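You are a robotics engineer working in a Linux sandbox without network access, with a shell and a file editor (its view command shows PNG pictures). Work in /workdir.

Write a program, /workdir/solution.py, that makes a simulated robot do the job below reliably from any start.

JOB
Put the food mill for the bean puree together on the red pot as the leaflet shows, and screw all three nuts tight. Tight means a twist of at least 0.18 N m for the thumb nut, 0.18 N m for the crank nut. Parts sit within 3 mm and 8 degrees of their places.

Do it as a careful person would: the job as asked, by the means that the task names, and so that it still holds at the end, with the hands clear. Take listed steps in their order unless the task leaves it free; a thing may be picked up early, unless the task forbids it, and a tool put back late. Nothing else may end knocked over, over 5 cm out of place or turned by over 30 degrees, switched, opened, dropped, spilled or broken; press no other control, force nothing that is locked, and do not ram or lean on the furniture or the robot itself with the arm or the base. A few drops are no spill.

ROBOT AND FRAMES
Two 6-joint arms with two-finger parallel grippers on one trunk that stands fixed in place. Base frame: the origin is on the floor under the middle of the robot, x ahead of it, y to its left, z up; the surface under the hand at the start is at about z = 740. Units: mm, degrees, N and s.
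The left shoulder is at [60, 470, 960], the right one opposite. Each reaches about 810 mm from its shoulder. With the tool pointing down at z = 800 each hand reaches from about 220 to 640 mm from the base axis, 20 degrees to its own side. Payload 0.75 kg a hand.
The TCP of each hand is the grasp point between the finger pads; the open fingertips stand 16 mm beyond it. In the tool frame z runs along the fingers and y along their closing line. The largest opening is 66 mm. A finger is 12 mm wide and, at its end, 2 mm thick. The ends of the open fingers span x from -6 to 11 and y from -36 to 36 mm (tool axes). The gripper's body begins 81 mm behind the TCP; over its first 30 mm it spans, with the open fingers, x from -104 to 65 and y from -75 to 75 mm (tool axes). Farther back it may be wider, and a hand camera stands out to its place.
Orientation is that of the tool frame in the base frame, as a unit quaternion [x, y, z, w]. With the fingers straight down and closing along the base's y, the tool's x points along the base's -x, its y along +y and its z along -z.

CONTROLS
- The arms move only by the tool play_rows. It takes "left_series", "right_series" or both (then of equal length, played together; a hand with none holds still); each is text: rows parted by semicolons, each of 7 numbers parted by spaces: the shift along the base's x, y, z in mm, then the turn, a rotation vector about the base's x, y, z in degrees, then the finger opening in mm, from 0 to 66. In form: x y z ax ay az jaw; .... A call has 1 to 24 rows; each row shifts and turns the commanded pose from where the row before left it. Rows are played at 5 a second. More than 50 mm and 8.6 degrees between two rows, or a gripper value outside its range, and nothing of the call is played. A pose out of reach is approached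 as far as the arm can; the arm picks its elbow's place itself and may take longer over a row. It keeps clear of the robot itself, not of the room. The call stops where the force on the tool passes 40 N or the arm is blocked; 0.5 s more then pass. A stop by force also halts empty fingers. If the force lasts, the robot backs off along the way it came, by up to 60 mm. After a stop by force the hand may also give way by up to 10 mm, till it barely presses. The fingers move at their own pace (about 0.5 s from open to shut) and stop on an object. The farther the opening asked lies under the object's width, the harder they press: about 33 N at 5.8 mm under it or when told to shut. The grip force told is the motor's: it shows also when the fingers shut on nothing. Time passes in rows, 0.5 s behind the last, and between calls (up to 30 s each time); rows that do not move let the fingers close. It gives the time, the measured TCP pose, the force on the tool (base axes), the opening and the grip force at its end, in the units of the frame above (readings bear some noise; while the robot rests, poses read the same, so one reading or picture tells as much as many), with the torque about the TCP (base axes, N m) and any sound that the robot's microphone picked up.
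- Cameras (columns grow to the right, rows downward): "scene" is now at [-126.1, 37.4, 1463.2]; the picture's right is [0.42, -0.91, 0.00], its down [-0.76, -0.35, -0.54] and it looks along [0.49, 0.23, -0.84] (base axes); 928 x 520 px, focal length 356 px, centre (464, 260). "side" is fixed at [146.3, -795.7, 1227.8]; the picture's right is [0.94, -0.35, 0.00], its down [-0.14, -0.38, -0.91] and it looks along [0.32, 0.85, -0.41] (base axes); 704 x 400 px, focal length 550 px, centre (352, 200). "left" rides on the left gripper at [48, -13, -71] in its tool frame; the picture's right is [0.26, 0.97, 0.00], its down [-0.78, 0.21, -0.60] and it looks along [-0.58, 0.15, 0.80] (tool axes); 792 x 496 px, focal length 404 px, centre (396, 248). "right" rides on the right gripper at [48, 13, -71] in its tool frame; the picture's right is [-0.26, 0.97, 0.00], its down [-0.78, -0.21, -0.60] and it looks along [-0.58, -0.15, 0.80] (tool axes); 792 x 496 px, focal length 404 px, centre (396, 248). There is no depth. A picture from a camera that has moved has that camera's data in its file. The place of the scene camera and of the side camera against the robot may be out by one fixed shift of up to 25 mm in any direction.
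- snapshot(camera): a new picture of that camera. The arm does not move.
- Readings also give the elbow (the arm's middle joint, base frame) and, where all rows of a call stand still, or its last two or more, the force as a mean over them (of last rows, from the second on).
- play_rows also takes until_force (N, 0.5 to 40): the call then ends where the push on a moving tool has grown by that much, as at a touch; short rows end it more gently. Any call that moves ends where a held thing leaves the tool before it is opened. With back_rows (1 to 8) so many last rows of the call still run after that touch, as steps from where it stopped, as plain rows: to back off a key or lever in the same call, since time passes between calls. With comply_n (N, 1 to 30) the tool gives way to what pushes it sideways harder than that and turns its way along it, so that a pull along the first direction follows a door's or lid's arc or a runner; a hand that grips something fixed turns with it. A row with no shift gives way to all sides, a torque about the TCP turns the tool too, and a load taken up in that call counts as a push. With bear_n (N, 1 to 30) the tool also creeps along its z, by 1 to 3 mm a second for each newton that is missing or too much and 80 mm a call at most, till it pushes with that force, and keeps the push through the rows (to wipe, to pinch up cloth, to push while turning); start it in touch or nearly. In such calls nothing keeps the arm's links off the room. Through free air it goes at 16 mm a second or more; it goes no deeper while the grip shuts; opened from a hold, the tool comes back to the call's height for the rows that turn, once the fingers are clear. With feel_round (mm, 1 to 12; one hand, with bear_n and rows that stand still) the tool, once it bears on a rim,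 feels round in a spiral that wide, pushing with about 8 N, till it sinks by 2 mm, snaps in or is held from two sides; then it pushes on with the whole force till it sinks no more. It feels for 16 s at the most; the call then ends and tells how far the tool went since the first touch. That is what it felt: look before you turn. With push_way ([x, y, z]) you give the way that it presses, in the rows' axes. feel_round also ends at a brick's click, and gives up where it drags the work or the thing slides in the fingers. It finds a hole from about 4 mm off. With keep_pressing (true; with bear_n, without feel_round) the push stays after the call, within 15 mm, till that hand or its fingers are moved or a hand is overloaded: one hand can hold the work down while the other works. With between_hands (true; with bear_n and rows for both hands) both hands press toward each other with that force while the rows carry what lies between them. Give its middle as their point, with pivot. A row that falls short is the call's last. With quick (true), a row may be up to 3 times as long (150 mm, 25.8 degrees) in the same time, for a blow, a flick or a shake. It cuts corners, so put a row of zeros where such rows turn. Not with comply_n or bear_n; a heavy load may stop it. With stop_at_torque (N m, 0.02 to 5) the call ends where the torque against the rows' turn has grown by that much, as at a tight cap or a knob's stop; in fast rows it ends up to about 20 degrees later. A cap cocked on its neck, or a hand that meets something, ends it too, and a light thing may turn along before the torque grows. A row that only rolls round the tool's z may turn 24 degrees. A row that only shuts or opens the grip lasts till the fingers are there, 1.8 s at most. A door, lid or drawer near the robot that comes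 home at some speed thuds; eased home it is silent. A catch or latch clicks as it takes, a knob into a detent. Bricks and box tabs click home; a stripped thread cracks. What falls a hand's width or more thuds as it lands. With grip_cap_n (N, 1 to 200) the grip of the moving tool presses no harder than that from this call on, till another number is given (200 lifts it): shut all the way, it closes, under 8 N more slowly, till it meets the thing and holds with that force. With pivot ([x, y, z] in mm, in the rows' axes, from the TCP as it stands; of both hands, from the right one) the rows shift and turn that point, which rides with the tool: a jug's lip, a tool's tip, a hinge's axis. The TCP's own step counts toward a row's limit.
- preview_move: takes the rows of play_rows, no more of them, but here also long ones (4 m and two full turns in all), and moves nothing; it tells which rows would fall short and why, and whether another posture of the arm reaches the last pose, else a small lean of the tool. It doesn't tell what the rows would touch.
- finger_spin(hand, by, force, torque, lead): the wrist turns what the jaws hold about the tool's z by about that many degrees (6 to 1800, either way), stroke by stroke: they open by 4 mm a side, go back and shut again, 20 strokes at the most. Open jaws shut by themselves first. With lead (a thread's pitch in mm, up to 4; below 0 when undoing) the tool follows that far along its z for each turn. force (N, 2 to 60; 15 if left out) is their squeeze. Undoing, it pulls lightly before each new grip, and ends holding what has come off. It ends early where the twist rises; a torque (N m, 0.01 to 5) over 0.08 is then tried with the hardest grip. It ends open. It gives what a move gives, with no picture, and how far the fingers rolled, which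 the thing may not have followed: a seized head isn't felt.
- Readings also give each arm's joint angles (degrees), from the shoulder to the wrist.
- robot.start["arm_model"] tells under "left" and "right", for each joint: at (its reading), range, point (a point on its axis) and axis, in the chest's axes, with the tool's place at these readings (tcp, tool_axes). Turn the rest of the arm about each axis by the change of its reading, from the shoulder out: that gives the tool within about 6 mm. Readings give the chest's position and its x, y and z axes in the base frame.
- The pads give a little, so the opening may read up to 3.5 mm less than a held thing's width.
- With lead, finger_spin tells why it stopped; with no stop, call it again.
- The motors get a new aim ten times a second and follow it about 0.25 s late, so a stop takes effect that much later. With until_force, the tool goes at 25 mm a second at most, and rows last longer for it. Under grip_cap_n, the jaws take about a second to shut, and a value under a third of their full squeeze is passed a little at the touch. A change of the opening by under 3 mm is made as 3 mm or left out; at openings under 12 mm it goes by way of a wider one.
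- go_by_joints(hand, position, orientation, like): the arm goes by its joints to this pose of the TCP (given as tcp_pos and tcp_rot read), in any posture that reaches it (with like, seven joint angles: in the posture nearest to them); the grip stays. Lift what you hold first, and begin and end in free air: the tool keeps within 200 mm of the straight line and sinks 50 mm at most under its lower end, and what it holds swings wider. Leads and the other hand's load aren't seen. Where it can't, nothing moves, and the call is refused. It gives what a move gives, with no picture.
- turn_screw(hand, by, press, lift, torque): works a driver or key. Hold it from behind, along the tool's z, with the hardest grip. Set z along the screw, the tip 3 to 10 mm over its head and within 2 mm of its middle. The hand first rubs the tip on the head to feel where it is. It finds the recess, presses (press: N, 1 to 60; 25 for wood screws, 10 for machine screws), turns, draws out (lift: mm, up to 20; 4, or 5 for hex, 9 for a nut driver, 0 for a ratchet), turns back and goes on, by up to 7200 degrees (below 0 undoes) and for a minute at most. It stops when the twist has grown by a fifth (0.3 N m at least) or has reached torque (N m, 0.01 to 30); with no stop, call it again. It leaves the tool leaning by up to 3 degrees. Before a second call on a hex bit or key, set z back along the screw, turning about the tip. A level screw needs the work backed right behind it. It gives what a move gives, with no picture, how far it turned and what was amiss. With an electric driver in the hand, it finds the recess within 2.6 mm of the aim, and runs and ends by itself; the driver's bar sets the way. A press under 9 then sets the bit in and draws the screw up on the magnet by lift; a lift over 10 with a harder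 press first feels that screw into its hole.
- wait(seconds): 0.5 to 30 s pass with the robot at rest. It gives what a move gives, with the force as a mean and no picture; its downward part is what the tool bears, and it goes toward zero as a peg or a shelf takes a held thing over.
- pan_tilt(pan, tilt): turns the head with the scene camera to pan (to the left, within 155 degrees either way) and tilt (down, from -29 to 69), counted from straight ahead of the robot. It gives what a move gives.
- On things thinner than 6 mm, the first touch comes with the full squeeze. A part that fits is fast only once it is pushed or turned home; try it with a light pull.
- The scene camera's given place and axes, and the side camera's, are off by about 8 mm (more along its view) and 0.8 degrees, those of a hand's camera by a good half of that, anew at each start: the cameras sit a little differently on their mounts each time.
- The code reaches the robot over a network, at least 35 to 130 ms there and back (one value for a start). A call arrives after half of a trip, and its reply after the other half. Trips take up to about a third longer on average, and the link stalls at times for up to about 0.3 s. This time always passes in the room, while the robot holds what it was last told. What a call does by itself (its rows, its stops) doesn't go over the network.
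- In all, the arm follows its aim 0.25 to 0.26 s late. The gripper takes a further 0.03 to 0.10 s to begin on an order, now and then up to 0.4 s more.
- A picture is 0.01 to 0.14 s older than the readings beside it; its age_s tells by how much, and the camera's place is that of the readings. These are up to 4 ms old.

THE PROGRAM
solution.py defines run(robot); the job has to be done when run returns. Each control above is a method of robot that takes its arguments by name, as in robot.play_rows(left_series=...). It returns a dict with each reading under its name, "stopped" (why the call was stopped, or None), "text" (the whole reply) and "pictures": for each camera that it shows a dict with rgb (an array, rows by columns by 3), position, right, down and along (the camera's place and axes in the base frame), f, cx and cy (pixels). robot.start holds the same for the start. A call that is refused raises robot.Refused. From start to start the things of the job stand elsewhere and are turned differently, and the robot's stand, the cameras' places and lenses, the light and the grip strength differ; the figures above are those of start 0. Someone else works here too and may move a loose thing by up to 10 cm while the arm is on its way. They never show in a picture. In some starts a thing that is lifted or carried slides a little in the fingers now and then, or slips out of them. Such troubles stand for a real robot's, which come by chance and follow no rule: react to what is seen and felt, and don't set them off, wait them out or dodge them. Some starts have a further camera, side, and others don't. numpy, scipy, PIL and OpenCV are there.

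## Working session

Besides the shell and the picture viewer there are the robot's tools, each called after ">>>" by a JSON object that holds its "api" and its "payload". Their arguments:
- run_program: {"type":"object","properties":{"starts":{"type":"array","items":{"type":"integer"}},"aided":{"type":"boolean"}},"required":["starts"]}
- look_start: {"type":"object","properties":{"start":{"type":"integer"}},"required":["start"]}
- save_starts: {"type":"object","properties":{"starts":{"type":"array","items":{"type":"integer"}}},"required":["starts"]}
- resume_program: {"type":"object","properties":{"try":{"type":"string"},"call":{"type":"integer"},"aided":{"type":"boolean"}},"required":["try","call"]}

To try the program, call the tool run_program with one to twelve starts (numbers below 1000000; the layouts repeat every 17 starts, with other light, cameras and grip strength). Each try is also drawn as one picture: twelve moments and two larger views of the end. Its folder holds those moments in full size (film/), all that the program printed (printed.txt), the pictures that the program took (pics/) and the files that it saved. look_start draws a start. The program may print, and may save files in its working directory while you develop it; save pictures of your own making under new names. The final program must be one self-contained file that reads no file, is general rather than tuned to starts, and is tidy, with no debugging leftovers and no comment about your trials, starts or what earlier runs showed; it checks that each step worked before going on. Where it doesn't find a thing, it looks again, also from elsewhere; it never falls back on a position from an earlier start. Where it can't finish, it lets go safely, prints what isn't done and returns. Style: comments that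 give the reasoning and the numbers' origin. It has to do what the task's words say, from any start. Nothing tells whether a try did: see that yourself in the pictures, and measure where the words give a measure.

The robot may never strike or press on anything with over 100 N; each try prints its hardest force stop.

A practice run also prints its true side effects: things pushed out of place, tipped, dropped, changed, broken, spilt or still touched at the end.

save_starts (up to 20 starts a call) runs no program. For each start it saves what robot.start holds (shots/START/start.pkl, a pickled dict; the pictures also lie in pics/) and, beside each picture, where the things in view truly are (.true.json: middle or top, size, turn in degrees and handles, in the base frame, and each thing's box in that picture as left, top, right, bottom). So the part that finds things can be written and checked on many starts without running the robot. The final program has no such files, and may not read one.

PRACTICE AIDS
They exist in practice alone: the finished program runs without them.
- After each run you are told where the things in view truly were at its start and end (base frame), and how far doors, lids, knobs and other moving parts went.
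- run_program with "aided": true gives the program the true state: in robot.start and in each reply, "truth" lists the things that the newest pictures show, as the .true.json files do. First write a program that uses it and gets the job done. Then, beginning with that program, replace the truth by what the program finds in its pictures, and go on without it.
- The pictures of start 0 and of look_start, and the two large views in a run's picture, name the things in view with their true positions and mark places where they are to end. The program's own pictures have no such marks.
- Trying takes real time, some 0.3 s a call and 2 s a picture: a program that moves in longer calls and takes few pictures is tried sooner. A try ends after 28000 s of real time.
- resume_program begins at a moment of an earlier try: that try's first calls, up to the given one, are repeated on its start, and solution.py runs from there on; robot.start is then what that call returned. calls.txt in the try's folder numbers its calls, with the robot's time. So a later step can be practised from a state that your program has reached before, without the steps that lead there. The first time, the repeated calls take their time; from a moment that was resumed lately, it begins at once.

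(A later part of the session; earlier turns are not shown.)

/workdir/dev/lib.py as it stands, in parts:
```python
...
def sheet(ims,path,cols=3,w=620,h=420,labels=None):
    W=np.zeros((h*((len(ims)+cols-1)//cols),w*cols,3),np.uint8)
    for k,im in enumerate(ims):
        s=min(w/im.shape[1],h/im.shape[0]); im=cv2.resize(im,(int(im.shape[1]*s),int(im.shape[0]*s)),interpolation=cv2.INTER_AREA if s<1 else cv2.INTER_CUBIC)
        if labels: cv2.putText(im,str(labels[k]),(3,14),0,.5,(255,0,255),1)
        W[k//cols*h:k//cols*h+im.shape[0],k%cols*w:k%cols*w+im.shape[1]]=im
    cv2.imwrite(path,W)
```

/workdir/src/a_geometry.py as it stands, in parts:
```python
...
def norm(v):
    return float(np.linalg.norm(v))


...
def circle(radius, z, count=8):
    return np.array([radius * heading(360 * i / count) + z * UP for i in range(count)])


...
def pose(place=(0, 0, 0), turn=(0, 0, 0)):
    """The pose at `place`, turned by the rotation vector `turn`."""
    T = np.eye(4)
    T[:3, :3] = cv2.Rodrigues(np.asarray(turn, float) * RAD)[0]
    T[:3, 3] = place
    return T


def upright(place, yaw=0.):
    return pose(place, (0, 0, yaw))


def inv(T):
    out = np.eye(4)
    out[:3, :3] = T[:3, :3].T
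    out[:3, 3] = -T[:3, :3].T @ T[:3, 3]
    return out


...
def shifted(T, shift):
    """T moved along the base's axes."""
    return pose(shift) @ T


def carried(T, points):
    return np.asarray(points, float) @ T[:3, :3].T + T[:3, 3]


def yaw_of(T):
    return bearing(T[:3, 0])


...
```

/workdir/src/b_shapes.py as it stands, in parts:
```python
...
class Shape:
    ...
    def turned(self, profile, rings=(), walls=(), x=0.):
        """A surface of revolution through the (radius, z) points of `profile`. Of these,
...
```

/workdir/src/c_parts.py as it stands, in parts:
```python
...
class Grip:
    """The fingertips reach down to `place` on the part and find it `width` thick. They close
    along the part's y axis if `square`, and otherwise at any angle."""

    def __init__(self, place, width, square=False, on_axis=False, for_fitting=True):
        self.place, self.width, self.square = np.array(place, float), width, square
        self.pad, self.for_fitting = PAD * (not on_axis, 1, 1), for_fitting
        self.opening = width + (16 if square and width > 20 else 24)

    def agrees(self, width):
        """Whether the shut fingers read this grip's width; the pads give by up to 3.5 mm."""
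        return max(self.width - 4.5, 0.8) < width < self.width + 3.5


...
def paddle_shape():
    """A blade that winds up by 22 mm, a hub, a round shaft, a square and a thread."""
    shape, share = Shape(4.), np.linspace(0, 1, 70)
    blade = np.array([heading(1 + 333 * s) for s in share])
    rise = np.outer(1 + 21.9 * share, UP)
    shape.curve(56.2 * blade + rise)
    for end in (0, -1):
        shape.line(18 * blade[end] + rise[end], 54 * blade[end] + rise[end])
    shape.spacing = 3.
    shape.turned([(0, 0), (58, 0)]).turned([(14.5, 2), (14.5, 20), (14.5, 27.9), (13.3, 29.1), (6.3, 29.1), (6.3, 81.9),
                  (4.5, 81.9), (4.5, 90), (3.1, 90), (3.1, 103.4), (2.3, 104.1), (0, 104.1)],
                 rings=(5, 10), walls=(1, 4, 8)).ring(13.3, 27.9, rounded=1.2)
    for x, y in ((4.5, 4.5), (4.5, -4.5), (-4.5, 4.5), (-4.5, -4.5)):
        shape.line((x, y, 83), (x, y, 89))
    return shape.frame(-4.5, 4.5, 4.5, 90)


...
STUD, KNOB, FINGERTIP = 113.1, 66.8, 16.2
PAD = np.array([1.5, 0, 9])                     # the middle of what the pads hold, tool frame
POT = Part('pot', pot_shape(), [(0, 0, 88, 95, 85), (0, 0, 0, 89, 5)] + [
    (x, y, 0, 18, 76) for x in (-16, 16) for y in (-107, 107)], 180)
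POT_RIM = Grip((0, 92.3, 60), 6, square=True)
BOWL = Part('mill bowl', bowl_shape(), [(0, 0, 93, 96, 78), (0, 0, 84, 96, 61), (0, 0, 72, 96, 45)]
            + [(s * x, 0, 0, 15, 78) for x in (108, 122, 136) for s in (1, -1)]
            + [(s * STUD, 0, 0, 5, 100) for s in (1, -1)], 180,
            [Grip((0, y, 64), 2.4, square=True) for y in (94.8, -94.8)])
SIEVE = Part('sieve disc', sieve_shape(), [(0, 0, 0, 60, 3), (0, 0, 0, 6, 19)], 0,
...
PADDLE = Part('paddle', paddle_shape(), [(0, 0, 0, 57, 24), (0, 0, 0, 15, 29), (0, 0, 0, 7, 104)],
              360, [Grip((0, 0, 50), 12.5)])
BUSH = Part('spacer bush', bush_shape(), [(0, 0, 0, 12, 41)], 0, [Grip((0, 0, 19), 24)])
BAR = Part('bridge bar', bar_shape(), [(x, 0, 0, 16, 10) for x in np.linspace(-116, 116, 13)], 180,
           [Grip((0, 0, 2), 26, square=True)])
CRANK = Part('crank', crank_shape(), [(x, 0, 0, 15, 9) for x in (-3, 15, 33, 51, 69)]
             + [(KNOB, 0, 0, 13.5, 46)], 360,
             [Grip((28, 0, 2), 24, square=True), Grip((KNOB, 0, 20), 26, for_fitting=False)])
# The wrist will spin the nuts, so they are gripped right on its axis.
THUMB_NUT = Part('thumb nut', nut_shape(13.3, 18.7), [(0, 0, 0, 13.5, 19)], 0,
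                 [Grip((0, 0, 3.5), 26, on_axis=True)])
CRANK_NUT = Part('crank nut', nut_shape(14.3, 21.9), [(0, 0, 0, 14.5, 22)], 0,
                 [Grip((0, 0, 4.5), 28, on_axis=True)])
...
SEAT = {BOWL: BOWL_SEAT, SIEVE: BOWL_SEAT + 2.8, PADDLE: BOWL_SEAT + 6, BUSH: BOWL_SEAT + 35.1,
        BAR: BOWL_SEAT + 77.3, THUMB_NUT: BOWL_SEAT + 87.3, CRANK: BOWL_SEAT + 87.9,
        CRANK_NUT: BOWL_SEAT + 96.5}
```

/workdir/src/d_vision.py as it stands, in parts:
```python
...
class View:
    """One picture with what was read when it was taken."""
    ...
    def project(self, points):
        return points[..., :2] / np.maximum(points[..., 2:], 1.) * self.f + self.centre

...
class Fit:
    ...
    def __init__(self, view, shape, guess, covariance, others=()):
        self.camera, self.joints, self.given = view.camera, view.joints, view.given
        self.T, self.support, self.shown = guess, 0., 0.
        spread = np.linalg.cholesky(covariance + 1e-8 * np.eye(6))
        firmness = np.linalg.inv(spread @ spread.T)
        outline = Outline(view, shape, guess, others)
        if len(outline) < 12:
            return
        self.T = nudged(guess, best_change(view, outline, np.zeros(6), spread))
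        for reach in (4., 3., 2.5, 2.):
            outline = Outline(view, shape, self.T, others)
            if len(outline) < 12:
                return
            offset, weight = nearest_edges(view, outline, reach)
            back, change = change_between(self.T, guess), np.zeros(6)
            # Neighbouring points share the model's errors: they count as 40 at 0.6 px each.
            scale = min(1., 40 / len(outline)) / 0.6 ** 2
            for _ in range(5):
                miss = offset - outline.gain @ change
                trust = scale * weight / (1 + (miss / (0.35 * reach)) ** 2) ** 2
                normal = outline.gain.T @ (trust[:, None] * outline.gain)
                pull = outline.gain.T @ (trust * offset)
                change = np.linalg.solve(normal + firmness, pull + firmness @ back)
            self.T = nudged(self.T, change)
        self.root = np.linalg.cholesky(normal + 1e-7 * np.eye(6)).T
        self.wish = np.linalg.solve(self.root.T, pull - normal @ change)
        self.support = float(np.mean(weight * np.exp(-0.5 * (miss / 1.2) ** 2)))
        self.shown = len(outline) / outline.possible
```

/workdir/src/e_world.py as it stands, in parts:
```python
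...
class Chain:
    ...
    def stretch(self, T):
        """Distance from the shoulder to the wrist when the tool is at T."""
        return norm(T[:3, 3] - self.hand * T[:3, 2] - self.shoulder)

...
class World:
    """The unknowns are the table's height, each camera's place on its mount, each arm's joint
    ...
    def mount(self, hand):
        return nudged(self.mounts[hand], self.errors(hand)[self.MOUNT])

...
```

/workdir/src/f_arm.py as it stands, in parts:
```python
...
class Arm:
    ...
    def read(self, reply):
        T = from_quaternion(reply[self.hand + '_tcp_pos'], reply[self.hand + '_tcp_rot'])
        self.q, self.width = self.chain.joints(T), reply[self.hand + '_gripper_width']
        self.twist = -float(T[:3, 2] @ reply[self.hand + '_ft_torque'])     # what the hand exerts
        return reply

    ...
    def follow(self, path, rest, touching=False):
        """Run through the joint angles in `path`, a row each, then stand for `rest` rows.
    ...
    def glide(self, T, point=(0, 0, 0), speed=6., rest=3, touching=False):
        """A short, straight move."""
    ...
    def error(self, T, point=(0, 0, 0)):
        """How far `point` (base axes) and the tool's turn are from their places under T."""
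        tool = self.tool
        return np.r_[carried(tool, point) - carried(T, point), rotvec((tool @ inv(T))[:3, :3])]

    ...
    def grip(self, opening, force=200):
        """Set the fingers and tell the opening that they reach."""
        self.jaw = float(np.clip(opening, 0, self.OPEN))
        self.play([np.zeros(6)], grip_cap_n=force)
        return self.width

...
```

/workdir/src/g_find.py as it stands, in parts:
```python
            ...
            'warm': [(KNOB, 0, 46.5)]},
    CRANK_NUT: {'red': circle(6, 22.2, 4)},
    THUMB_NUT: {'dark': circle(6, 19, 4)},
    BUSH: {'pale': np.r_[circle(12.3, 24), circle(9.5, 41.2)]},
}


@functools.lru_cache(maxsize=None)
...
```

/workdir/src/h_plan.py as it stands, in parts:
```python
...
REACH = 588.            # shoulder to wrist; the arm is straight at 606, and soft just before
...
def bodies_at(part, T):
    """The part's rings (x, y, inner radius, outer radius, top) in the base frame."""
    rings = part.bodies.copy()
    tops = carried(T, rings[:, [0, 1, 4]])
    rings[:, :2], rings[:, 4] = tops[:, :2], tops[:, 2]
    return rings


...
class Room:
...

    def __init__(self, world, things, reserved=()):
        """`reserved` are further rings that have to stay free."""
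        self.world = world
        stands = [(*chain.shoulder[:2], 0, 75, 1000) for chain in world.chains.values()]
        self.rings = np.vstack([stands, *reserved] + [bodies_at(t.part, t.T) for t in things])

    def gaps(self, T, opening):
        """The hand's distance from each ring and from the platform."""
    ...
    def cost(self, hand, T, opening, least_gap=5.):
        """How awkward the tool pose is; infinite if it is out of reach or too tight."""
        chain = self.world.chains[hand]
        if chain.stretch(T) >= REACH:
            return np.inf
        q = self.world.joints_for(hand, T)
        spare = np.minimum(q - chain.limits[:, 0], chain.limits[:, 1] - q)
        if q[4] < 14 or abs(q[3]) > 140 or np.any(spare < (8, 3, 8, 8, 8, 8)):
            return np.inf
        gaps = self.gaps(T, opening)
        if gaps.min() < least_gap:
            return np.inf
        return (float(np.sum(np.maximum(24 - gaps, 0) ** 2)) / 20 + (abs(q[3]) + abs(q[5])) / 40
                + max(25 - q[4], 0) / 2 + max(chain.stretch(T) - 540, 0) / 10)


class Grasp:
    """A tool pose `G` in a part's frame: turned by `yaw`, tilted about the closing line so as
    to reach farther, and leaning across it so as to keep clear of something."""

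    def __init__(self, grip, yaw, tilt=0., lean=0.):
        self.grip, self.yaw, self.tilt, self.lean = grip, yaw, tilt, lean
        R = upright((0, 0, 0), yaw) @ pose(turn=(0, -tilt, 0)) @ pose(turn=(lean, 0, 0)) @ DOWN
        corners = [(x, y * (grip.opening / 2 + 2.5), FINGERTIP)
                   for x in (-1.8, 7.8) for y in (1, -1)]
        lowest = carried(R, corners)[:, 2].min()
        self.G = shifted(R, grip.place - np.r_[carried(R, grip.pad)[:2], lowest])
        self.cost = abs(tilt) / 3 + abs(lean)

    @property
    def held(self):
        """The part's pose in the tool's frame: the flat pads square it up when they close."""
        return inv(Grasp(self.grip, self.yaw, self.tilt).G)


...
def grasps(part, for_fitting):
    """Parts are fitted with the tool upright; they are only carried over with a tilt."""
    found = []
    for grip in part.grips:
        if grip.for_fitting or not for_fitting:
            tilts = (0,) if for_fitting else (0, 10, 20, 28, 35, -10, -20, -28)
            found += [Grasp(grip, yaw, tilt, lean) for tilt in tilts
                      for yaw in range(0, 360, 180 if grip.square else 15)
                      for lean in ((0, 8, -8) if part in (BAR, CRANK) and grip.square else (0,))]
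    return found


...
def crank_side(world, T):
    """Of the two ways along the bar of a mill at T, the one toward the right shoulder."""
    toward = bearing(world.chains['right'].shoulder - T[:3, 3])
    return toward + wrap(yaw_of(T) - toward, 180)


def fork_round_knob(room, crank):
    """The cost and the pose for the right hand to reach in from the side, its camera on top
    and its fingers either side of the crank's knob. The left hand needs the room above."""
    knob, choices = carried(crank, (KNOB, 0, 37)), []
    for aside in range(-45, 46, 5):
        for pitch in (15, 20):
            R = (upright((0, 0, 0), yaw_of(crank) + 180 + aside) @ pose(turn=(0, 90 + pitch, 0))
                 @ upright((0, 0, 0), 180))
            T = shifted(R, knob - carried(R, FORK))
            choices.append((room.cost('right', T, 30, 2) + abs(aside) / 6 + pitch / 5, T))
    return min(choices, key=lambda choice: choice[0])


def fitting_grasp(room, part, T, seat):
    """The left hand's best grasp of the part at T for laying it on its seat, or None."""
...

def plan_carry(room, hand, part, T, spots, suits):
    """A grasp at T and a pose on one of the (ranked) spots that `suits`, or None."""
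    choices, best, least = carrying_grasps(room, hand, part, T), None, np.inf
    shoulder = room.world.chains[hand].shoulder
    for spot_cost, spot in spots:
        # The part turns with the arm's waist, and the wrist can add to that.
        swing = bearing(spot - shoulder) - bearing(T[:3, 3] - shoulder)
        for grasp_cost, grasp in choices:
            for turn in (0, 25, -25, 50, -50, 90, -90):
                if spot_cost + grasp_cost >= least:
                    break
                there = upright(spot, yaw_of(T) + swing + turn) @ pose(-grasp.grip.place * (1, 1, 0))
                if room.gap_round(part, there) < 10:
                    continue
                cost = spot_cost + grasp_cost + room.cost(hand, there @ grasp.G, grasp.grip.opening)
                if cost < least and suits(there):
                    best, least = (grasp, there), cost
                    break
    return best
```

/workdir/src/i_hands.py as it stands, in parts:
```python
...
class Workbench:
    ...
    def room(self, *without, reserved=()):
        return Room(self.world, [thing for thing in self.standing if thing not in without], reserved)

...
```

View /tmp/m.png

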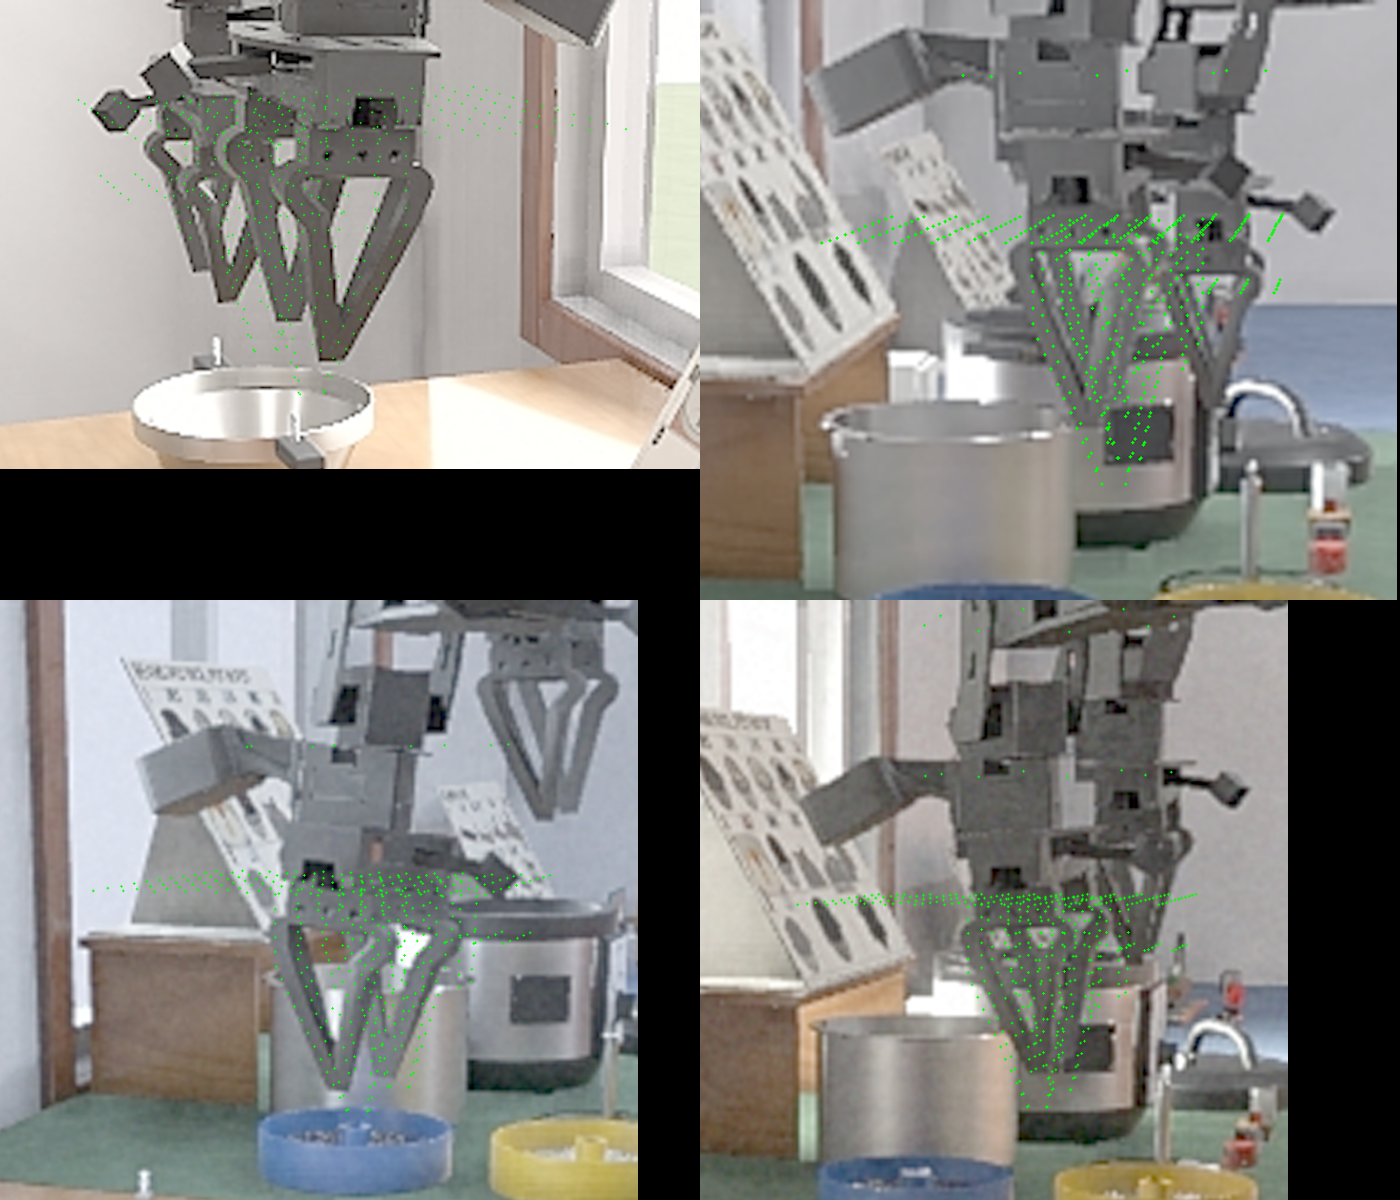

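```bash
cd /workdir; cp -r src old/src_before_rework; python - <<'EOF'
import re
def sub(path, old, new, count=1):
    s=open(path).read(); assert old in s, (path, old[:60]); open(path,'w').write(s.replace(old,new,count))

# ---- parts
p='src/c_parts.py'
sub(p,'''    """The fingertips reach down to `place` on the part and find it `width` thick. They close
    along the part's y axis if `square`, and otherwise at any angle."""

    def __init__(self, place, width, square=False, on_axis=False, for_fitting=True):
        self.place, self.width, self.square = np.array(place, float), width, square
        self.pad, self.for_fitting = PAD * (not on_axis, 1, 1), for_fitting
        self.opening = width + (16 if square and width > 20 else 24)
''','''    """The fingertips reach down to `place` on the part and find it `width` thick. They close
    at the angle `yaw` to the part's y axis, or at any angle if that is None."""

    def __init__(self, place, width, yaw=None, spare=12, on_axis=False, for_fitting=True):
        self.place, self.width, self.spare = np.array(place, float), width, spare
        self.yaws = range(0, 360, 15) if yaw is None else (yaw, yaw + 180)
        self.pad, self.for_fitting = PAD * (not on_axis, 1, 1), for_fitting
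        self.opening = width + 2 * spare
''')
sub(p,"POT_RIM = Grip((0, 92.3, 60), 6, square=True)\n","""POT_RIM = Grip((0, 92.3, 60), 6, yaw=0)
# Pinched by its thin rim, the bowl would lever weak fingers open. So they span from the inside
# of the rim to the end of a handle, and friction bears its weight's moment over 54 mm.
""")
sub(p,"[Grip((0, y, 64), 2.4, square=True) for y in (94.8, -94.8)])","[Grip((x, 0, 65), 54, yaw=90, spare=6) for x in (120.7, -120.7)])")
sub(p,"[Grip((0, 0, 2), 26, square=True)])","[Grip((0, 0, 2), 26, yaw=0, spare=8)])")
sub(p,"[Grip((28, 0, 2), 24, square=True), Grip((KNOB, 0, 20), 26, for_fitting=False)])","[Grip((28, 0, 2), 24, yaw=0, spare=8), Grip((KNOB, 0, 20), 26, for_fitting=False)])")
sub(p,'''    shape.turned([(0, 0), (58, 0)]).turned([(14.5, 2), (14.5, 20), (14.5, 27.9), (13.3, 29.1), (6.3, 29.1), (6.3, 81.9),
                  (4.5, 81.9),''','''    shape.turned([(0, 0), (58, 0)])
    shape.turned([(14.5, 2), (14.5, 20), (14.5, 27.9), (13.3, 29.1), (6.3, 29.1), (6.3, 81.9),
                  (4.5, 81.9),''')

# ---- vision
p='src/d_vision.py'
sub(p,'''        self.shown = len(outline) / outline.possible
''','''        self.shown = len(outline) / outline.possible
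''')

# ---- arm
p='src/f_arm.py'
sub(p,'''    @property
    def rolled(self):''','''    def haul(self, T, within):
        """Bring the tool to T against a drag: aim beyond T by as much as it has lagged."""
        beyond = T
        for _ in range(4):
            if norm(self.error(T)[:2]) < within:
                break
            beyond = shifted(beyond, -np.r_[np.clip(self.error(T)[:2], -10, 10), 0])
            self.glide(beyond, speed=3., touching=True)
        self.follow([self.q], 1)                # let the pull go before the fingers do

    @property
    def rolled(self):''')

# ---- finder order
p='src/g_find.py'
sub(p,'''    CRANK_NUT: {'red': circle(6, 22.2, 4)},
    THUMB_NUT: {'dark': circle(6, 19, 4)},
    BUSH: {'pale': np.r_[circle(12.3, 24), circle(9.5, 41.2)]},
''','''    BUSH: {'pale': np.r_[circle(12.3, 24), circle(9.5, 41.2)]},
    CRANK_NUT: {'red': circle(6, 22.2, 4)},
    THUMB_NUT: {'dark': circle(6, 19, 4)},      # last, since any dark hole looks much like one
''')

# ---- plan
p='src/h_plan.py'
sub(p,'''            found += [Grasp(grip, yaw, tilt, lean) for tilt in tilts
                      for yaw in range(0, 360, 180 if grip.square else 15)
                      for lean in ((0, 8, -8) if part in (BAR, CRANK) and grip.square else (0,))]''',
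'''            leans = (0, 8, -8) if part in (BAR, CRANK) and grip.for_fitting else (0,)
            found += [Grasp(grip, yaw, tilt, lean)
                      for tilt in tilts for yaw in grip.yaws for lean in leans]''')
sub(p,'''    def __init__(self, world, things, reserved=()):
        """`reserved` are further rings that have to stay free."""
        self.world = world
''','''    def __init__(self, world, things, reserved=(), spare=0.):
        """`reserved` are further rings that have to stay free. Plans for later keep `spare` mm
        in hand, since things will then be measured a little differently."""
        self.world, self.spare = world, spare
''')
sub(p,"        if chain.stretch(T) >= REACH:\n","        if chain.stretch(T) >= REACH - 2 * self.spare:\n")
sub(p,"        if gaps.min() < least_gap:\n","        if gaps.min() < least_gap + self.spare:\n")
sub(p,'''        spare = np.minimum(q - chain.limits[:, 0], chain.limits[:, 1] - q)
        if q[4] < 14 or abs(q[3]) > 140 or np.any(spare < (8, 3, 8, 8, 8, 8)):''','''        play = np.minimum(q - chain.limits[:, 0], chain.limits[:, 1] - q)
        if q[4] < 14 or abs(q[3]) > 140 or np.any(play < (8, 3, 8, 8, 8, 8)):''')
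sub(p,'''def plan_carry(''','''UPRIGHT, TILTED, RIGHT_HAND = 0, 1, 2           # a part's ways to be taken, the handiest first


def can_take(room, way, part, T, seat=None):
    if way == UPRIGHT:
        return fitting_grasp(room, part, T, seat) is not None
    return any(room.cost('left' if way == TILTED else 'right', T @ grasp.G, grasp.grip.opening)
               < np.inf for grasp in grasps(part, False))


def plan_carry(''')
sub(p,'''                there = upright(spot, yaw_of(T) + swing + turn) @ pose(-grasp.grip.place * (1, 1, 0))
''','''                there = upright(spot, yaw_of(T) + swing + turn)
                there = there @ pose(-grasp.grip.place * (1, 1, 0))
''')
sub(p,'''def fork_round_knob(''','''def mill_at(world, T):
    """The rings of the whole mill on a pot at T."""
    T = upright(T[:3, 3], crank_side(world, T))
    parts = [(BOWL, 0), (PADDLE, 0), (CRANK, 0), (THUMB_NUT, STUD), (THUMB_NUT, -STUD)]
    return np.vstack([bodies_at(POT, T)] + [bodies_at(part, T @ pose((x, 0, SEAT[part])))
                                            for part, x in parts])


def fork_round_knob(''')
EOF
cat > /tmp/mask.py <<'EOF'
exec(open('/workdir/dev/sim.py').read())
def pic(f):
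    j=json.load(open(f[:-4]+'.json')); j['rgb']=cv2.imread(f)[...,::-1].copy(); return j
s=pickle.load(open('/workdir/shots/10/start.pkl','rb')); w=World(s)
fs=sorted(glob.glob('/workdir/runs/020_start10/pics/*left.png')); ims=[]
H=[[(7.8, 0, 16.2), (-1.8, 0, 16.2), (7.8, 2.5, 16.2), (-24, 6, -45),(-24, 29, -45), (20.5, 29, -45), (20.5, 4, -45)],[(18, 3, -28), (18, 24, -26), (31, 4, -46), (31, 32, -46), (-24, 6, -45),(-24, 32, -45)],
 [(-24,0,-46),(-24,38,-46),(15,0,-52),(15,38,-52),(15,38,-62),(-24,38,-62)]]
for f,wd in ((fs[-1],3.),(fs[-2],26.4),(fs[-3],66),(sorted(glob.glob('/workdir/runs/020_start3/pics/*left.png'))[-2],50)):
    v=View('left',pic(f)); im=np.clip(255*(v.rgb[...,::-1]/255.)**.6,0,255).astype(np.uint8).copy()
    for k,c in enumerate(H):
        for side in (1,-1):
            P=v.project(carried(inv(w.mount('left')),(np.array(c)+(0,wd/2,0))*(1,side,1))); cv2.polylines(im,[cv2.convexHull(np.clip(P,-2e4,2e4).astype(np.int32))],True,((0,255,0),(255,0,0),(0,0,255))[k],1)
    ims.append(im)
sheet(ims,'/tmp/m.png',2,792,496)
EOF
python /tmp/mask.py
```

```text
(no output)
```

```bash
cd /workdir && ls -la src dev && wc -l src/*.py && cat build.py
```

```text
dev:
total 132
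drwxr-xr-x 2 agent agent 4096 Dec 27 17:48 .
drwxr-xr-x 9 agent agent 4096 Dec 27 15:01 ..
-rw-r--r-- 1 agent agent 3215 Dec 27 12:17 base0.py
-rw-r--r-- 1 agent agent 2397 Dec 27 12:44 dims.json
-rw-r--r-- 1 agent agent 4666 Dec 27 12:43 dims.py
-rw-r--r-- 1 agent agent 2091 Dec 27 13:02 fit0.py
-rw-r--r-- 1 agent agent 2998 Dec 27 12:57 fitdims.py
-rw-r--r-- 1 agent agent  830 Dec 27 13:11 fs.py
-rw-r--r-- 1 agent agent 3723 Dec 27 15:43 hooks.py
-rw-r--r-- 1 agent agent  638 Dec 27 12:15 kin0.py
-rw-r--r-- 1 agent agent  686 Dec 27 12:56 layouts.py
-rw-r--r-- 1 agent agent 1404 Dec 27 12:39 lib.py
-rw-r--r-- 1 agent agent  649 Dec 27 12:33 lm.py
-rw-r--r-- 1 agent agent 9435 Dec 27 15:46 mock.py
-rw-r--r-- 1 agent agent  622 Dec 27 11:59 mont.py
-rw-r--r-- 1 agent agent 1299 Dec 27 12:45 servo.py
-rw-r--r-- 1 agent agent 3909 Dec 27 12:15 sievecal.py
-rw-r--r-- 1 agent agent 1808 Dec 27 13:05 sim.py
-rw-r--r-- 1 agent agent  231 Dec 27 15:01 surv.py
-rw-r--r-- 1 agent agent 3733 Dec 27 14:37 t1.py
-rw-r--r-- 1 agent agent  904 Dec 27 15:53 t2.py
-rw-r--r-- 1 agent agent 2026 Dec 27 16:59 t3.py
-rw-r--r-- 1 agent agent  800 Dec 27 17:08 t4.py
-rw-r--r-- 1 agent agent 1995 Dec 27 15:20 t_find.py
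-rw-r--r-- 1 agent agent 1829 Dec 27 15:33 t_find2.py
-rw-r--r-- 1 agent agent 1374 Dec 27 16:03 t_loc.py
-rw-r--r-- 1 agent agent  460 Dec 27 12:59 t_prev.py
-rw-r--r-- 1 agent agent 1004 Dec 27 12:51 t_servo.py
-rw-r--r-- 1 agent agent 1770 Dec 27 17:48 t_surv.py
-rw-r--r-- 1 agent agent  853 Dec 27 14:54 t_survey.py

src:
total 136
drwxr-xr-x 2 agent agent  4096 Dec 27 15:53 .
drwxr-xr-x 9 agent agent  4096 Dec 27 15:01 ..
-rw-r--r-- 1 agent agent  2538 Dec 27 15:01 a_geometry.py
-rw-r--r-- 1 agent agent  5224 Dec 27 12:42 b_shapes.py
-rw-r--r-- 1 agent agent  7979 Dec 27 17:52 c_parts.py
-rw-r--r-- 1 agent agent  9823 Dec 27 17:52 d_vision.py
-rw-r--r-- 1 agent agent 11812 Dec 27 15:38 e_world.py
-rw-r--r-- 1 agent agent  8871 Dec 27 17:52 f_arm.py
-rw-r--r-- 1 agent agent  9134 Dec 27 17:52 g_find.py
-rw-r--r-- 1 agent agent 10111 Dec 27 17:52 h_plan.py
-rw-r--r-- 1 agent agent 17361 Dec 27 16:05 i_hands.py
-rw-r--r-- 1 agent agent 11699 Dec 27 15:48 j_mill.py
-rw-r--r-- 1 agent agent  5741 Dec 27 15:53 k_nuts.py
-rw-r--r-- 1 agent agent  6079 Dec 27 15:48 l_pot.py
   102 src/a_geometry.py
   103 src/b_shapes.py
   163 src/c_parts.py
   187 src/d_vision.py
   233 src/e_world.py
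   178 src/f_arm.py
   162 src/g_find.py
   215 src/h_plan.py
   338 src/i_hands.py
   227 src/j_mill.py
   121 src/k_nuts.py
   117 src/l_pot.py
  2146 total
import sys,glob
# build.py [extra files...]: concatenates src/ (and development extras) into solution.py
files=sorted(glob.glob('/workdir/src/[0a-z]_*.py'))+sys.argv[1:]
open('/workdir/solution.py','w').write(''.join(open(f).read() for f in files))
compile(open('/workdir/solution.py').read(),'solution.py','exec')
```

```bash
cd /workdir && cat src/a_geometry.py src/b_shapes.py src/c_parts.py
```

```text
import copy
import functools

import cv2
import numpy as np

RAD = np.pi / 180
UP = np.array([0., 0., 1.])


# ----------------------------------------------------------------------------------------
# Geometry. Poses are 4x4 matrices in mm; a small change of pose is a 6-vector (mm, degrees).
# ----------------------------------------------------------------------------------------

def norm(v):
    return float(np.linalg.norm(v))


def wrap(angle, period=360.):
    return (angle + period / 2) % period - period / 2


def bearing(v):
    return float(np.degrees(np.arctan2(v[1], v[0])))


def heading(angle):
    return np.array([np.cos(angle * RAD), np.sin(angle * RAD), 0.])


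def circle(radius, z, count=8):
    return np.array([radius * heading(360 * i / count) + z * UP for i in range(count)])


def ramp(value, zero_at, one_at):
    return np.clip((value - zero_at) / (one_at - zero_at), 0, 1)


def pose(place=(0, 0, 0), turn=(0, 0, 0)):
    """The pose at `place`, turned by the rotation vector `turn`."""
    T = np.eye(4)
    T[:3, :3] = cv2.Rodrigues(np.asarray(turn, float) * RAD)[0]
    T[:3, 3] = place
    return T


def upright(place, yaw=0.):
    return pose(place, (0, 0, yaw))


def inv(T):
    out = np.eye(4)
    out[:3, :3] = T[:3, :3].T
    out[:3, 3] = -T[:3, :3].T @ T[:3, 3]
    return out


def rotvec(R):
    """Rotation vector of a rotation matrix, exact also for tiny angles."""
    axis = np.array([R[2, 1] - R[1, 2], R[0, 2] - R[2, 0], R[1, 0] - R[0, 1]]) / 2
    sine, cosine = norm(axis), (np.trace(R) - 1) / 2
    if cosine < -0.9:
        return cv2.Rodrigues(np.ascontiguousarray(R))[0].ravel() / RAD
    return axis / max(sine, 1e-12) * np.arctan2(sine, cosine) / RAD


def nudged(T, change):
    """T after a change given in its own axes."""
    return T @ pose(change[:3], change[3:])


def change_between(A, B):
    """The change, in A's axes, that leads from A to B."""
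    D = inv(A) @ B
    return np.r_[D[:3, 3], rotvec(D[:3, :3])]


def blend(A, B, share):
    return nudged(A, share * change_between(A, B))


def shifted(T, shift):
    """T moved along the base's axes."""
    return pose(shift) @ T


def carried(T, points):
    return np.asarray(points, float) @ T[:3, :3].T + T[:3, 3]


def yaw_of(T):
    return bearing(T[:3, 0])


def lean_of(T):
    return float(np.degrees(np.arccos(np.clip(T[2, 2], -1, 1))))


def from_quaternion(place, q):
    q = np.asarray(q, float)
    sine = max(norm(q[:3]), 1e-12)
    return pose(place, q[:3] / sine * 2 * np.arctan2(sine, q[3]) / RAD)


# ----------------------------------------------------------------------------------------
# Models of the parts: their visible edges, and the surfaces that hide edges.
# ----------------------------------------------------------------------------------------

class Shape:
    """A part in its own frame: z up from its underside, on its axis or main hole."""

    def __init__(self, spacing):
        self.spacing = spacing                  # mm between the sampled edge points
        self.points, self.tangents, self.radii = np.zeros((0, 3)), np.zeros((0, 3)), np.zeros(0)
        self.walls, self.cones, self.blocks = [], [], []

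    def curve(self, points, rounded=0.):
        """A sharp edge along the points, or the axis of a tube or fillet of radius `rounded`."""
        points = np.asarray(points, float)
        for side in ((1, -1) if rounded else (0,)):
            self.points = np.vstack([self.points, (points[1:] + points[:-1]) / 2])
            self.tangents = np.vstack([self.tangents, np.diff(points, axis=0)])
            self.radii = np.r_[self.radii, np.full(len(points) - 1, side * rounded)]
        return self

    def steps(self, length, least=2):
        return max(least, int(round(length / self.spacing))) + 1

    def line(self, a, b, rounded=0.):
        return self.curve(np.linspace(a, b, self.steps(round(norm(np.subtract(a, b))))), rounded)

    def ring(self, radius, z, x=0., rounded=0.):
        angle = np.linspace(0, 2 * np.pi, self.steps(6.3 * round(radius), 14))
        radius = radius / np.cos(angle[1] / 2)  # the chords' middles then lie on the circle
        return self.curve(np.c_[x + radius * np.cos(angle), radius * np.sin(angle), z + 0 * angle],
                          rounded)

    def frame(self, x0, x1, half, z, rounded=0.):
        corners = [(x0, -half, z), (x1, -half, z), (x1, half, z), (x0, half, z)]
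        for i in range(4):
            self.line(corners[i - 1], corners[i], rounded)
        return self

    def turned(self, profile, rings=(), walls=(), x=0.):
        """A surface of revolution through the (radius, z) points of `profile`. Of these,
        `rings` make a circular edge, and the stretches that start at `walls` an outline."""
        for i, (a, b) in enumerate(zip(profile, profile[1:])):
            self.cones.append((x, *a, *b))
            if i in walls:
                self.walls.append(self.cones[-1])
        for i in rings:
            self.ring(*profile[i], x)
        return self

    def block(self, x0, x1, half, z0, z1):
        self.blocks.append(np.array([[x0, -half, z0], [x1, half, z1]], float))
        return self

    def edges(self, eye):
        """Points and directions of all edges and of the outlines as seen from `eye`."""
        aside = np.cross(self.tangents, eye - self.points)
        aside *= (self.radii / (np.linalg.norm(aside, axis=1) + 1e-9))[:, None]
        points, tangents = [self.points + aside], [self.tangents]
        for x, r0, z0, r1, z1 in self.walls:
            slope = (r1 - r0) / (z1 - z0)
            offset = eye[:2] - (x, 0)
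            cosine = (r0 + slope * (eye[2] - z0)) / max(norm(offset), 1e-6)
            if abs(cosine) >= 1:
                continue
            share = np.linspace(0.1, 0.9, self.steps(round(abs(z1 - z0)), 4))[:, None]
            for side in (1, -1):
                out = heading(bearing(offset) + side * np.arccos(cosine) / RAD)
                a, b = r0 * out + (x, 0, z0), r1 * out + (x, 0, z1)
                points.append(a + share * (b - a))
                tangents.append(0 * share + (b - a))
        tangents = np.vstack(tangents)
        return np.vstack(points), tangents / np.linalg.norm(tangents, axis=1)[:, None]

    def hides(self, points, eye):
        """Which of the points (in this frame) lie behind one of the surfaces."""
        ray = eye - points
        length = np.linalg.norm(ray, axis=1)
        start = 0.8 / length                    # a surface doesn't hide its own edge
        hidden = np.zeros(len(points), bool)
        with np.errstate(divide='ignore', invalid='ignore'):
            for x, r0, z0, r1, z1 in self.cones:
                p = points[:, :2] - (x, 0)
                if abs(z1 - z0) < 1e-6:
                    t = (z0 - points[:, 2]) / ray[:, 2]
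                    r = np.linalg.norm(p + t[:, None] * ray[:, :2], axis=1)
                    hidden |= (t > start) & (t < 1) & (r > min(r0, r1)) & (r < max(r0, r1))
                    continue
                slope = (r1 - r0) / (z1 - z0)
                r, dr = r0 + slope * (points[:, 2] - z0), slope * ray[:, 2]
                a = (ray[:, :2] ** 2).sum(1) - dr ** 2
                b = (p * ray[:, :2]).sum(1) - r * dr
                root = np.sqrt(b * b - a * ((p ** 2).sum(1) - r ** 2))
                for t in ((root - b) / a, (-root - b) / a):
                    z = points[:, 2] + t * ray[:, 2]
                    hidden |= (t > start) & (t < 1) & (z > min(z0, z1)) & (z < max(z0, z1))
            for box in self.blocks:
                t = (box[:, None] - points) / ray
                enter, leave = t.min(0).max(1), t.max(0).min(1)
                hidden |= (leave > np.maximum(enter, 0) + start) & (enter < 1)
        return hidden


# ----------------------------------------------------------------------------------------
# The parts. All sizes were measured by fitting these models to pictures from many sides.
# ----------------------------------------------------------------------------------------

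class Part:
    """`bodies` are upright rings (x, y, inner radius, outer radius, top) that enclose it.
    `period` is the turn after which it looks the same, 0 if it is round."""

    def __init__(self, name, shape, bodies, period=0, grips=()):
        self.name, self.shape, self.period, self.grips = name, shape, period, grips
        self.bodies = np.array(bodies, float)
        self.height = self.bodies[:, 4].max()


class Grip:
    """The fingertips reach down to `place` on the part and find it `width` thick. They close
    at the angle `yaw` to the part's y axis, or at any angle if that is None."""

    def __init__(self, place, width, yaw=None, spare=12, on_axis=False, for_fitting=True):
        self.place, self.width, self.spare = np.array(place, float), width, spare
        self.yaws = range(0, 360, 15) if yaw is None else (yaw, yaw + 180)
        self.pad, self.for_fitting = PAD * (not on_axis, 1, 1), for_fitting
        self.opening = width + 2 * spare

    def agrees(self, width):
        """Whether the shut fingers read this grip's width; the pads give by up to 3.5 mm."""
        return max(self.width - 4.5, 0.8) < width < self.width + 3.5


def pot_shape():
    shape = Shape(7.).turned([(0, 0), (84, 0), (95, 11), (94.8, 84), (92.3, 85), (90, 85),
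                              (89, 5), (0, 5)], rings=(4,), walls=(2,)).ring(94, 84.2, rounded=.8)
    shape.spacing = 4.
    for y in (1, -1):
        shape.line((-16, y * 118, 70.3), (16, y * 118, 70.3), rounded=5)
        for x in (1, -1):
            shape.line((x * 27.3, y * 97, 69), (x * 24.3, y * 112, 70.3), rounded=5)
    return shape


def bowl_shape():
    shape = Shape(7.).turned([(51.8, 2.8), (61.2, 2.8), (85.4, 60.9), (93.7, 60.9), (93.7, 77.5),
                              (96, 77.5), (96, 58.3), (87.3, 58.3), (64, 0)],
                             rings=(0, 1, 2, 4, 5, 6), walls=(5, 7))
    shape.spacing = 4.
    for x in (1, -1):
        shape.block(*sorted((x * 98, x * 147)), 11.2, 64.7, 76.2)
        for z in (75.5, 65.4):
            shape.line((x * 146.1, -10, z), (x * 146.1, 10, z), rounded=1.7)
            for y in (10.5, -10.5):
                shape.line((x * 100, y, z), (x * 145, y, z), rounded=1.7)
        shape.turned([(3.1, 77.2), (3.1, 99.3), (2.4, 100), (0, 100)], rings=(2,), walls=(0,),
                     x=x * STUD)
    return shape


def sieve_shape():
    return Shape(4.).turned([(59.5, 0), (59.5, 3.2), (5.9, 3.2), (5.9, 18), (4.7, 19), (0, 19)],
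                            rings=(1, 4), walls=(2,))


def paddle_shape():
    """A blade that winds up by 22 mm, a hub, a round shaft, a square and a thread."""
    shape, share = Shape(4.), np.linspace(0, 1, 70)
    blade = np.array([heading(1 + 333 * s) for s in share])
    rise = np.outer(1 + 21.9 * share, UP)
    shape.curve(56.2 * blade + rise)
    for end in (0, -1):
        shape.line(18 * blade[end] + rise[end], 54 * blade[end] + rise[end])
    shape.spacing = 3.
    shape.turned([(0, 0), (58, 0)])
    shape.turned([(14.5, 2), (14.5, 20), (14.5, 27.9), (13.3, 29.1), (6.3, 29.1), (6.3, 81.9),
                  (4.5, 81.9), (4.5, 90), (3.1, 90), (3.1, 103.4), (2.3, 104.1), (0, 104.1)],
                 rings=(5, 10), walls=(1, 4, 8)).ring(13.3, 27.9, rounded=1.2)
    for x, y in ((4.5, 4.5), (4.5, -4.5), (-4.5, 4.5), (-4.5, -4.5)):
        shape.line((x, y, 83), (x, y, 89))
    return shape.frame(-4.5, 4.5, 4.5, 90)


def bush_shape():
    return Shape(2.5).turned([(12.15, 0), (12.15, 41), (6.95, 41), (6.95, 0)], rings=(0, 1, 2),
                             walls=(0,))


def bar_shape():
    shape = Shape(5.).frame(-127.1, 127.1, 13.2, 10).block(-127, 127, 13.2, 0, 10)
    return shape.ring(7, 10).ring(3.65, 10, STUD).ring(3.65, 10, -STUD)


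def crank_shape():
    shape = Shape(3.).frame(-14.1, 80.1, 12.1, 8.6).block(-14.1, 80.1, 12.1, 0, 8.6)
    shape.turned([(7.3, 8.6), (11.7, 16), (13.1, 38), (8, 46), (0, 46)], rings=(3,),
                 walls=(0, 1), x=KNOB).ring(6.2, 38, KNOB, rounded=6.9)
    shape.spacing = 2.
    return shape.frame(-4.85, 4.85, 4.85, 8.6)


def nut_shape(radius, height):
    return Shape(2.).turned([(0, 0), (radius - .7, 0), (radius, 1), (radius, height - 1.7),
                             (radius - 1.7, height), (0, height)], rings=(1,), walls=(2,)).ring(
        radius - 2.4, height - 1.7, rounded=1.7)


def leaflet_shape():
    """A board that leans back."""
    shape, corners = Shape(14.), [(-211, -92, 0), (211, -92, 0), (211, 65, 257), (-211, 65, 257)]
    for i in range(4):
        shape.line(corners[i - 1], corners[i])
    return shape


def finger_shape(opening):
    """The sharp edges of both fingers near their tips, in the tool's frame."""
    shape = Shape(2.)
    for side in (1, -1):
        front, back, inner, outer, shoulder = (
            np.array([x, side * (y + opening / 2), z]) for x, y, z in (
                (7.8, 0, 16.2), (-1.8, 0, 16.2), (-17.2, 4.3, -26.6), (7.8, 2.5, 16.2),
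                (13.5, 14.3, -11.3)))
        shape.curve(np.linspace(front, back, 8)[1:-1])
        shape.curve(np.linspace(back, inner, 20)[1:]).curve(np.linspace(outer, shoulder, 16)[1:])
    return shape


STUD, KNOB, FINGERTIP = 113.1, 66.8, 16.2
PAD = np.array([1.5, 0, 9])                     # the middle of what the pads hold, tool frame

POT = Part('pot', pot_shape(), [(0, 0, 88, 95, 85), (0, 0, 0, 89, 5)] + [
    (x, y, 0, 18, 76) for x in (-16, 16) for y in (-107, 107)], 180)
POT_RIM = Grip((0, 92.3, 60), 6, yaw=0)
# Pinched by its thin rim, the bowl would lever weak fingers open. So they span from the inside
# of the rim to the end of a handle, and friction bears its weight's moment over 54 mm.
BOWL = Part('mill bowl', bowl_shape(), [(0, 0, 93, 96, 78), (0, 0, 84, 96, 61), (0, 0, 72, 96, 45)]
            + [(s * x, 0, 0, 15, 78) for x in (108, 122, 136) for s in (1, -1)]
            + [(s * STUD, 0, 0, 5, 100) for s in (1, -1)], 180,
            [Grip((x, 0, 65), 54, yaw=90, spare=6) for x in (120.7, -120.7)])
SIEVE = Part('sieve disc', sieve_shape(), [(0, 0, 0, 60, 3), (0, 0, 0, 6, 19)], 0,
             [Grip((0, 0, 5.5), 12)])
PADDLE = Part('paddle', paddle_shape(), [(0, 0, 0, 57, 24), (0, 0, 0, 15, 29), (0, 0, 0, 7, 104)],
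              360, [Grip((0, 0, 50), 12.5)])
BUSH = Part('spacer bush', bush_shape(), [(0, 0, 0, 12, 41)], 0, [Grip((0, 0, 19), 24)])
BAR = Part('bridge bar', bar_shape(), [(x, 0, 0, 16, 10) for x in np.linspace(-116, 116, 13)], 180,
           [Grip((0, 0, 2), 26, yaw=0, spare=8)])
CRANK = Part('crank', crank_shape(), [(x, 0, 0, 15, 9) for x in (-3, 15, 33, 51, 69)]
             + [(KNOB, 0, 0, 13.5, 46)], 360,
             [Grip((28, 0, 2), 24, yaw=0, spare=8), Grip((KNOB, 0, 20), 26, for_fitting=False)])
# The wrist will spin the nuts, so they are gripped right on its axis.
THUMB_NUT = Part('thumb nut', nut_shape(13.3, 18.7), [(0, 0, 0, 13.5, 19)], 0,
                 [Grip((0, 0, 3.5), 26, on_axis=True)])
CRANK_NUT = Part('crank nut', nut_shape(14.3, 21.9), [(0, 0, 0, 14.5, 22)], 0,
                 [Grip((0, 0, 4.5), 28, on_axis=True)])
LEAFLET = Part('leaflet', leaflet_shape(), [(x, 30 * step - 92, 0, 30, 49 * step)
                                            for x in np.linspace(-185, 185, 10)
                                            for step in range(1, 6)], 360)

# Heights of the undersides above the table once the mill is together: the bowl's step lies on
# the pot's rim, and each further part on the one before.
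BOWL_SEAT = 85 - 58.3
SEAT = {BOWL: BOWL_SEAT, SIEVE: BOWL_SEAT + 2.8, PADDLE: BOWL_SEAT + 6, BUSH: BOWL_SEAT + 35.1,
        BAR: BOWL_SEAT + 77.3, THUMB_NUT: BOWL_SEAT + 87.3, CRANK: BOWL_SEAT + 87.9,
        CRANK_NUT: BOWL_SEAT + 96.5}
```

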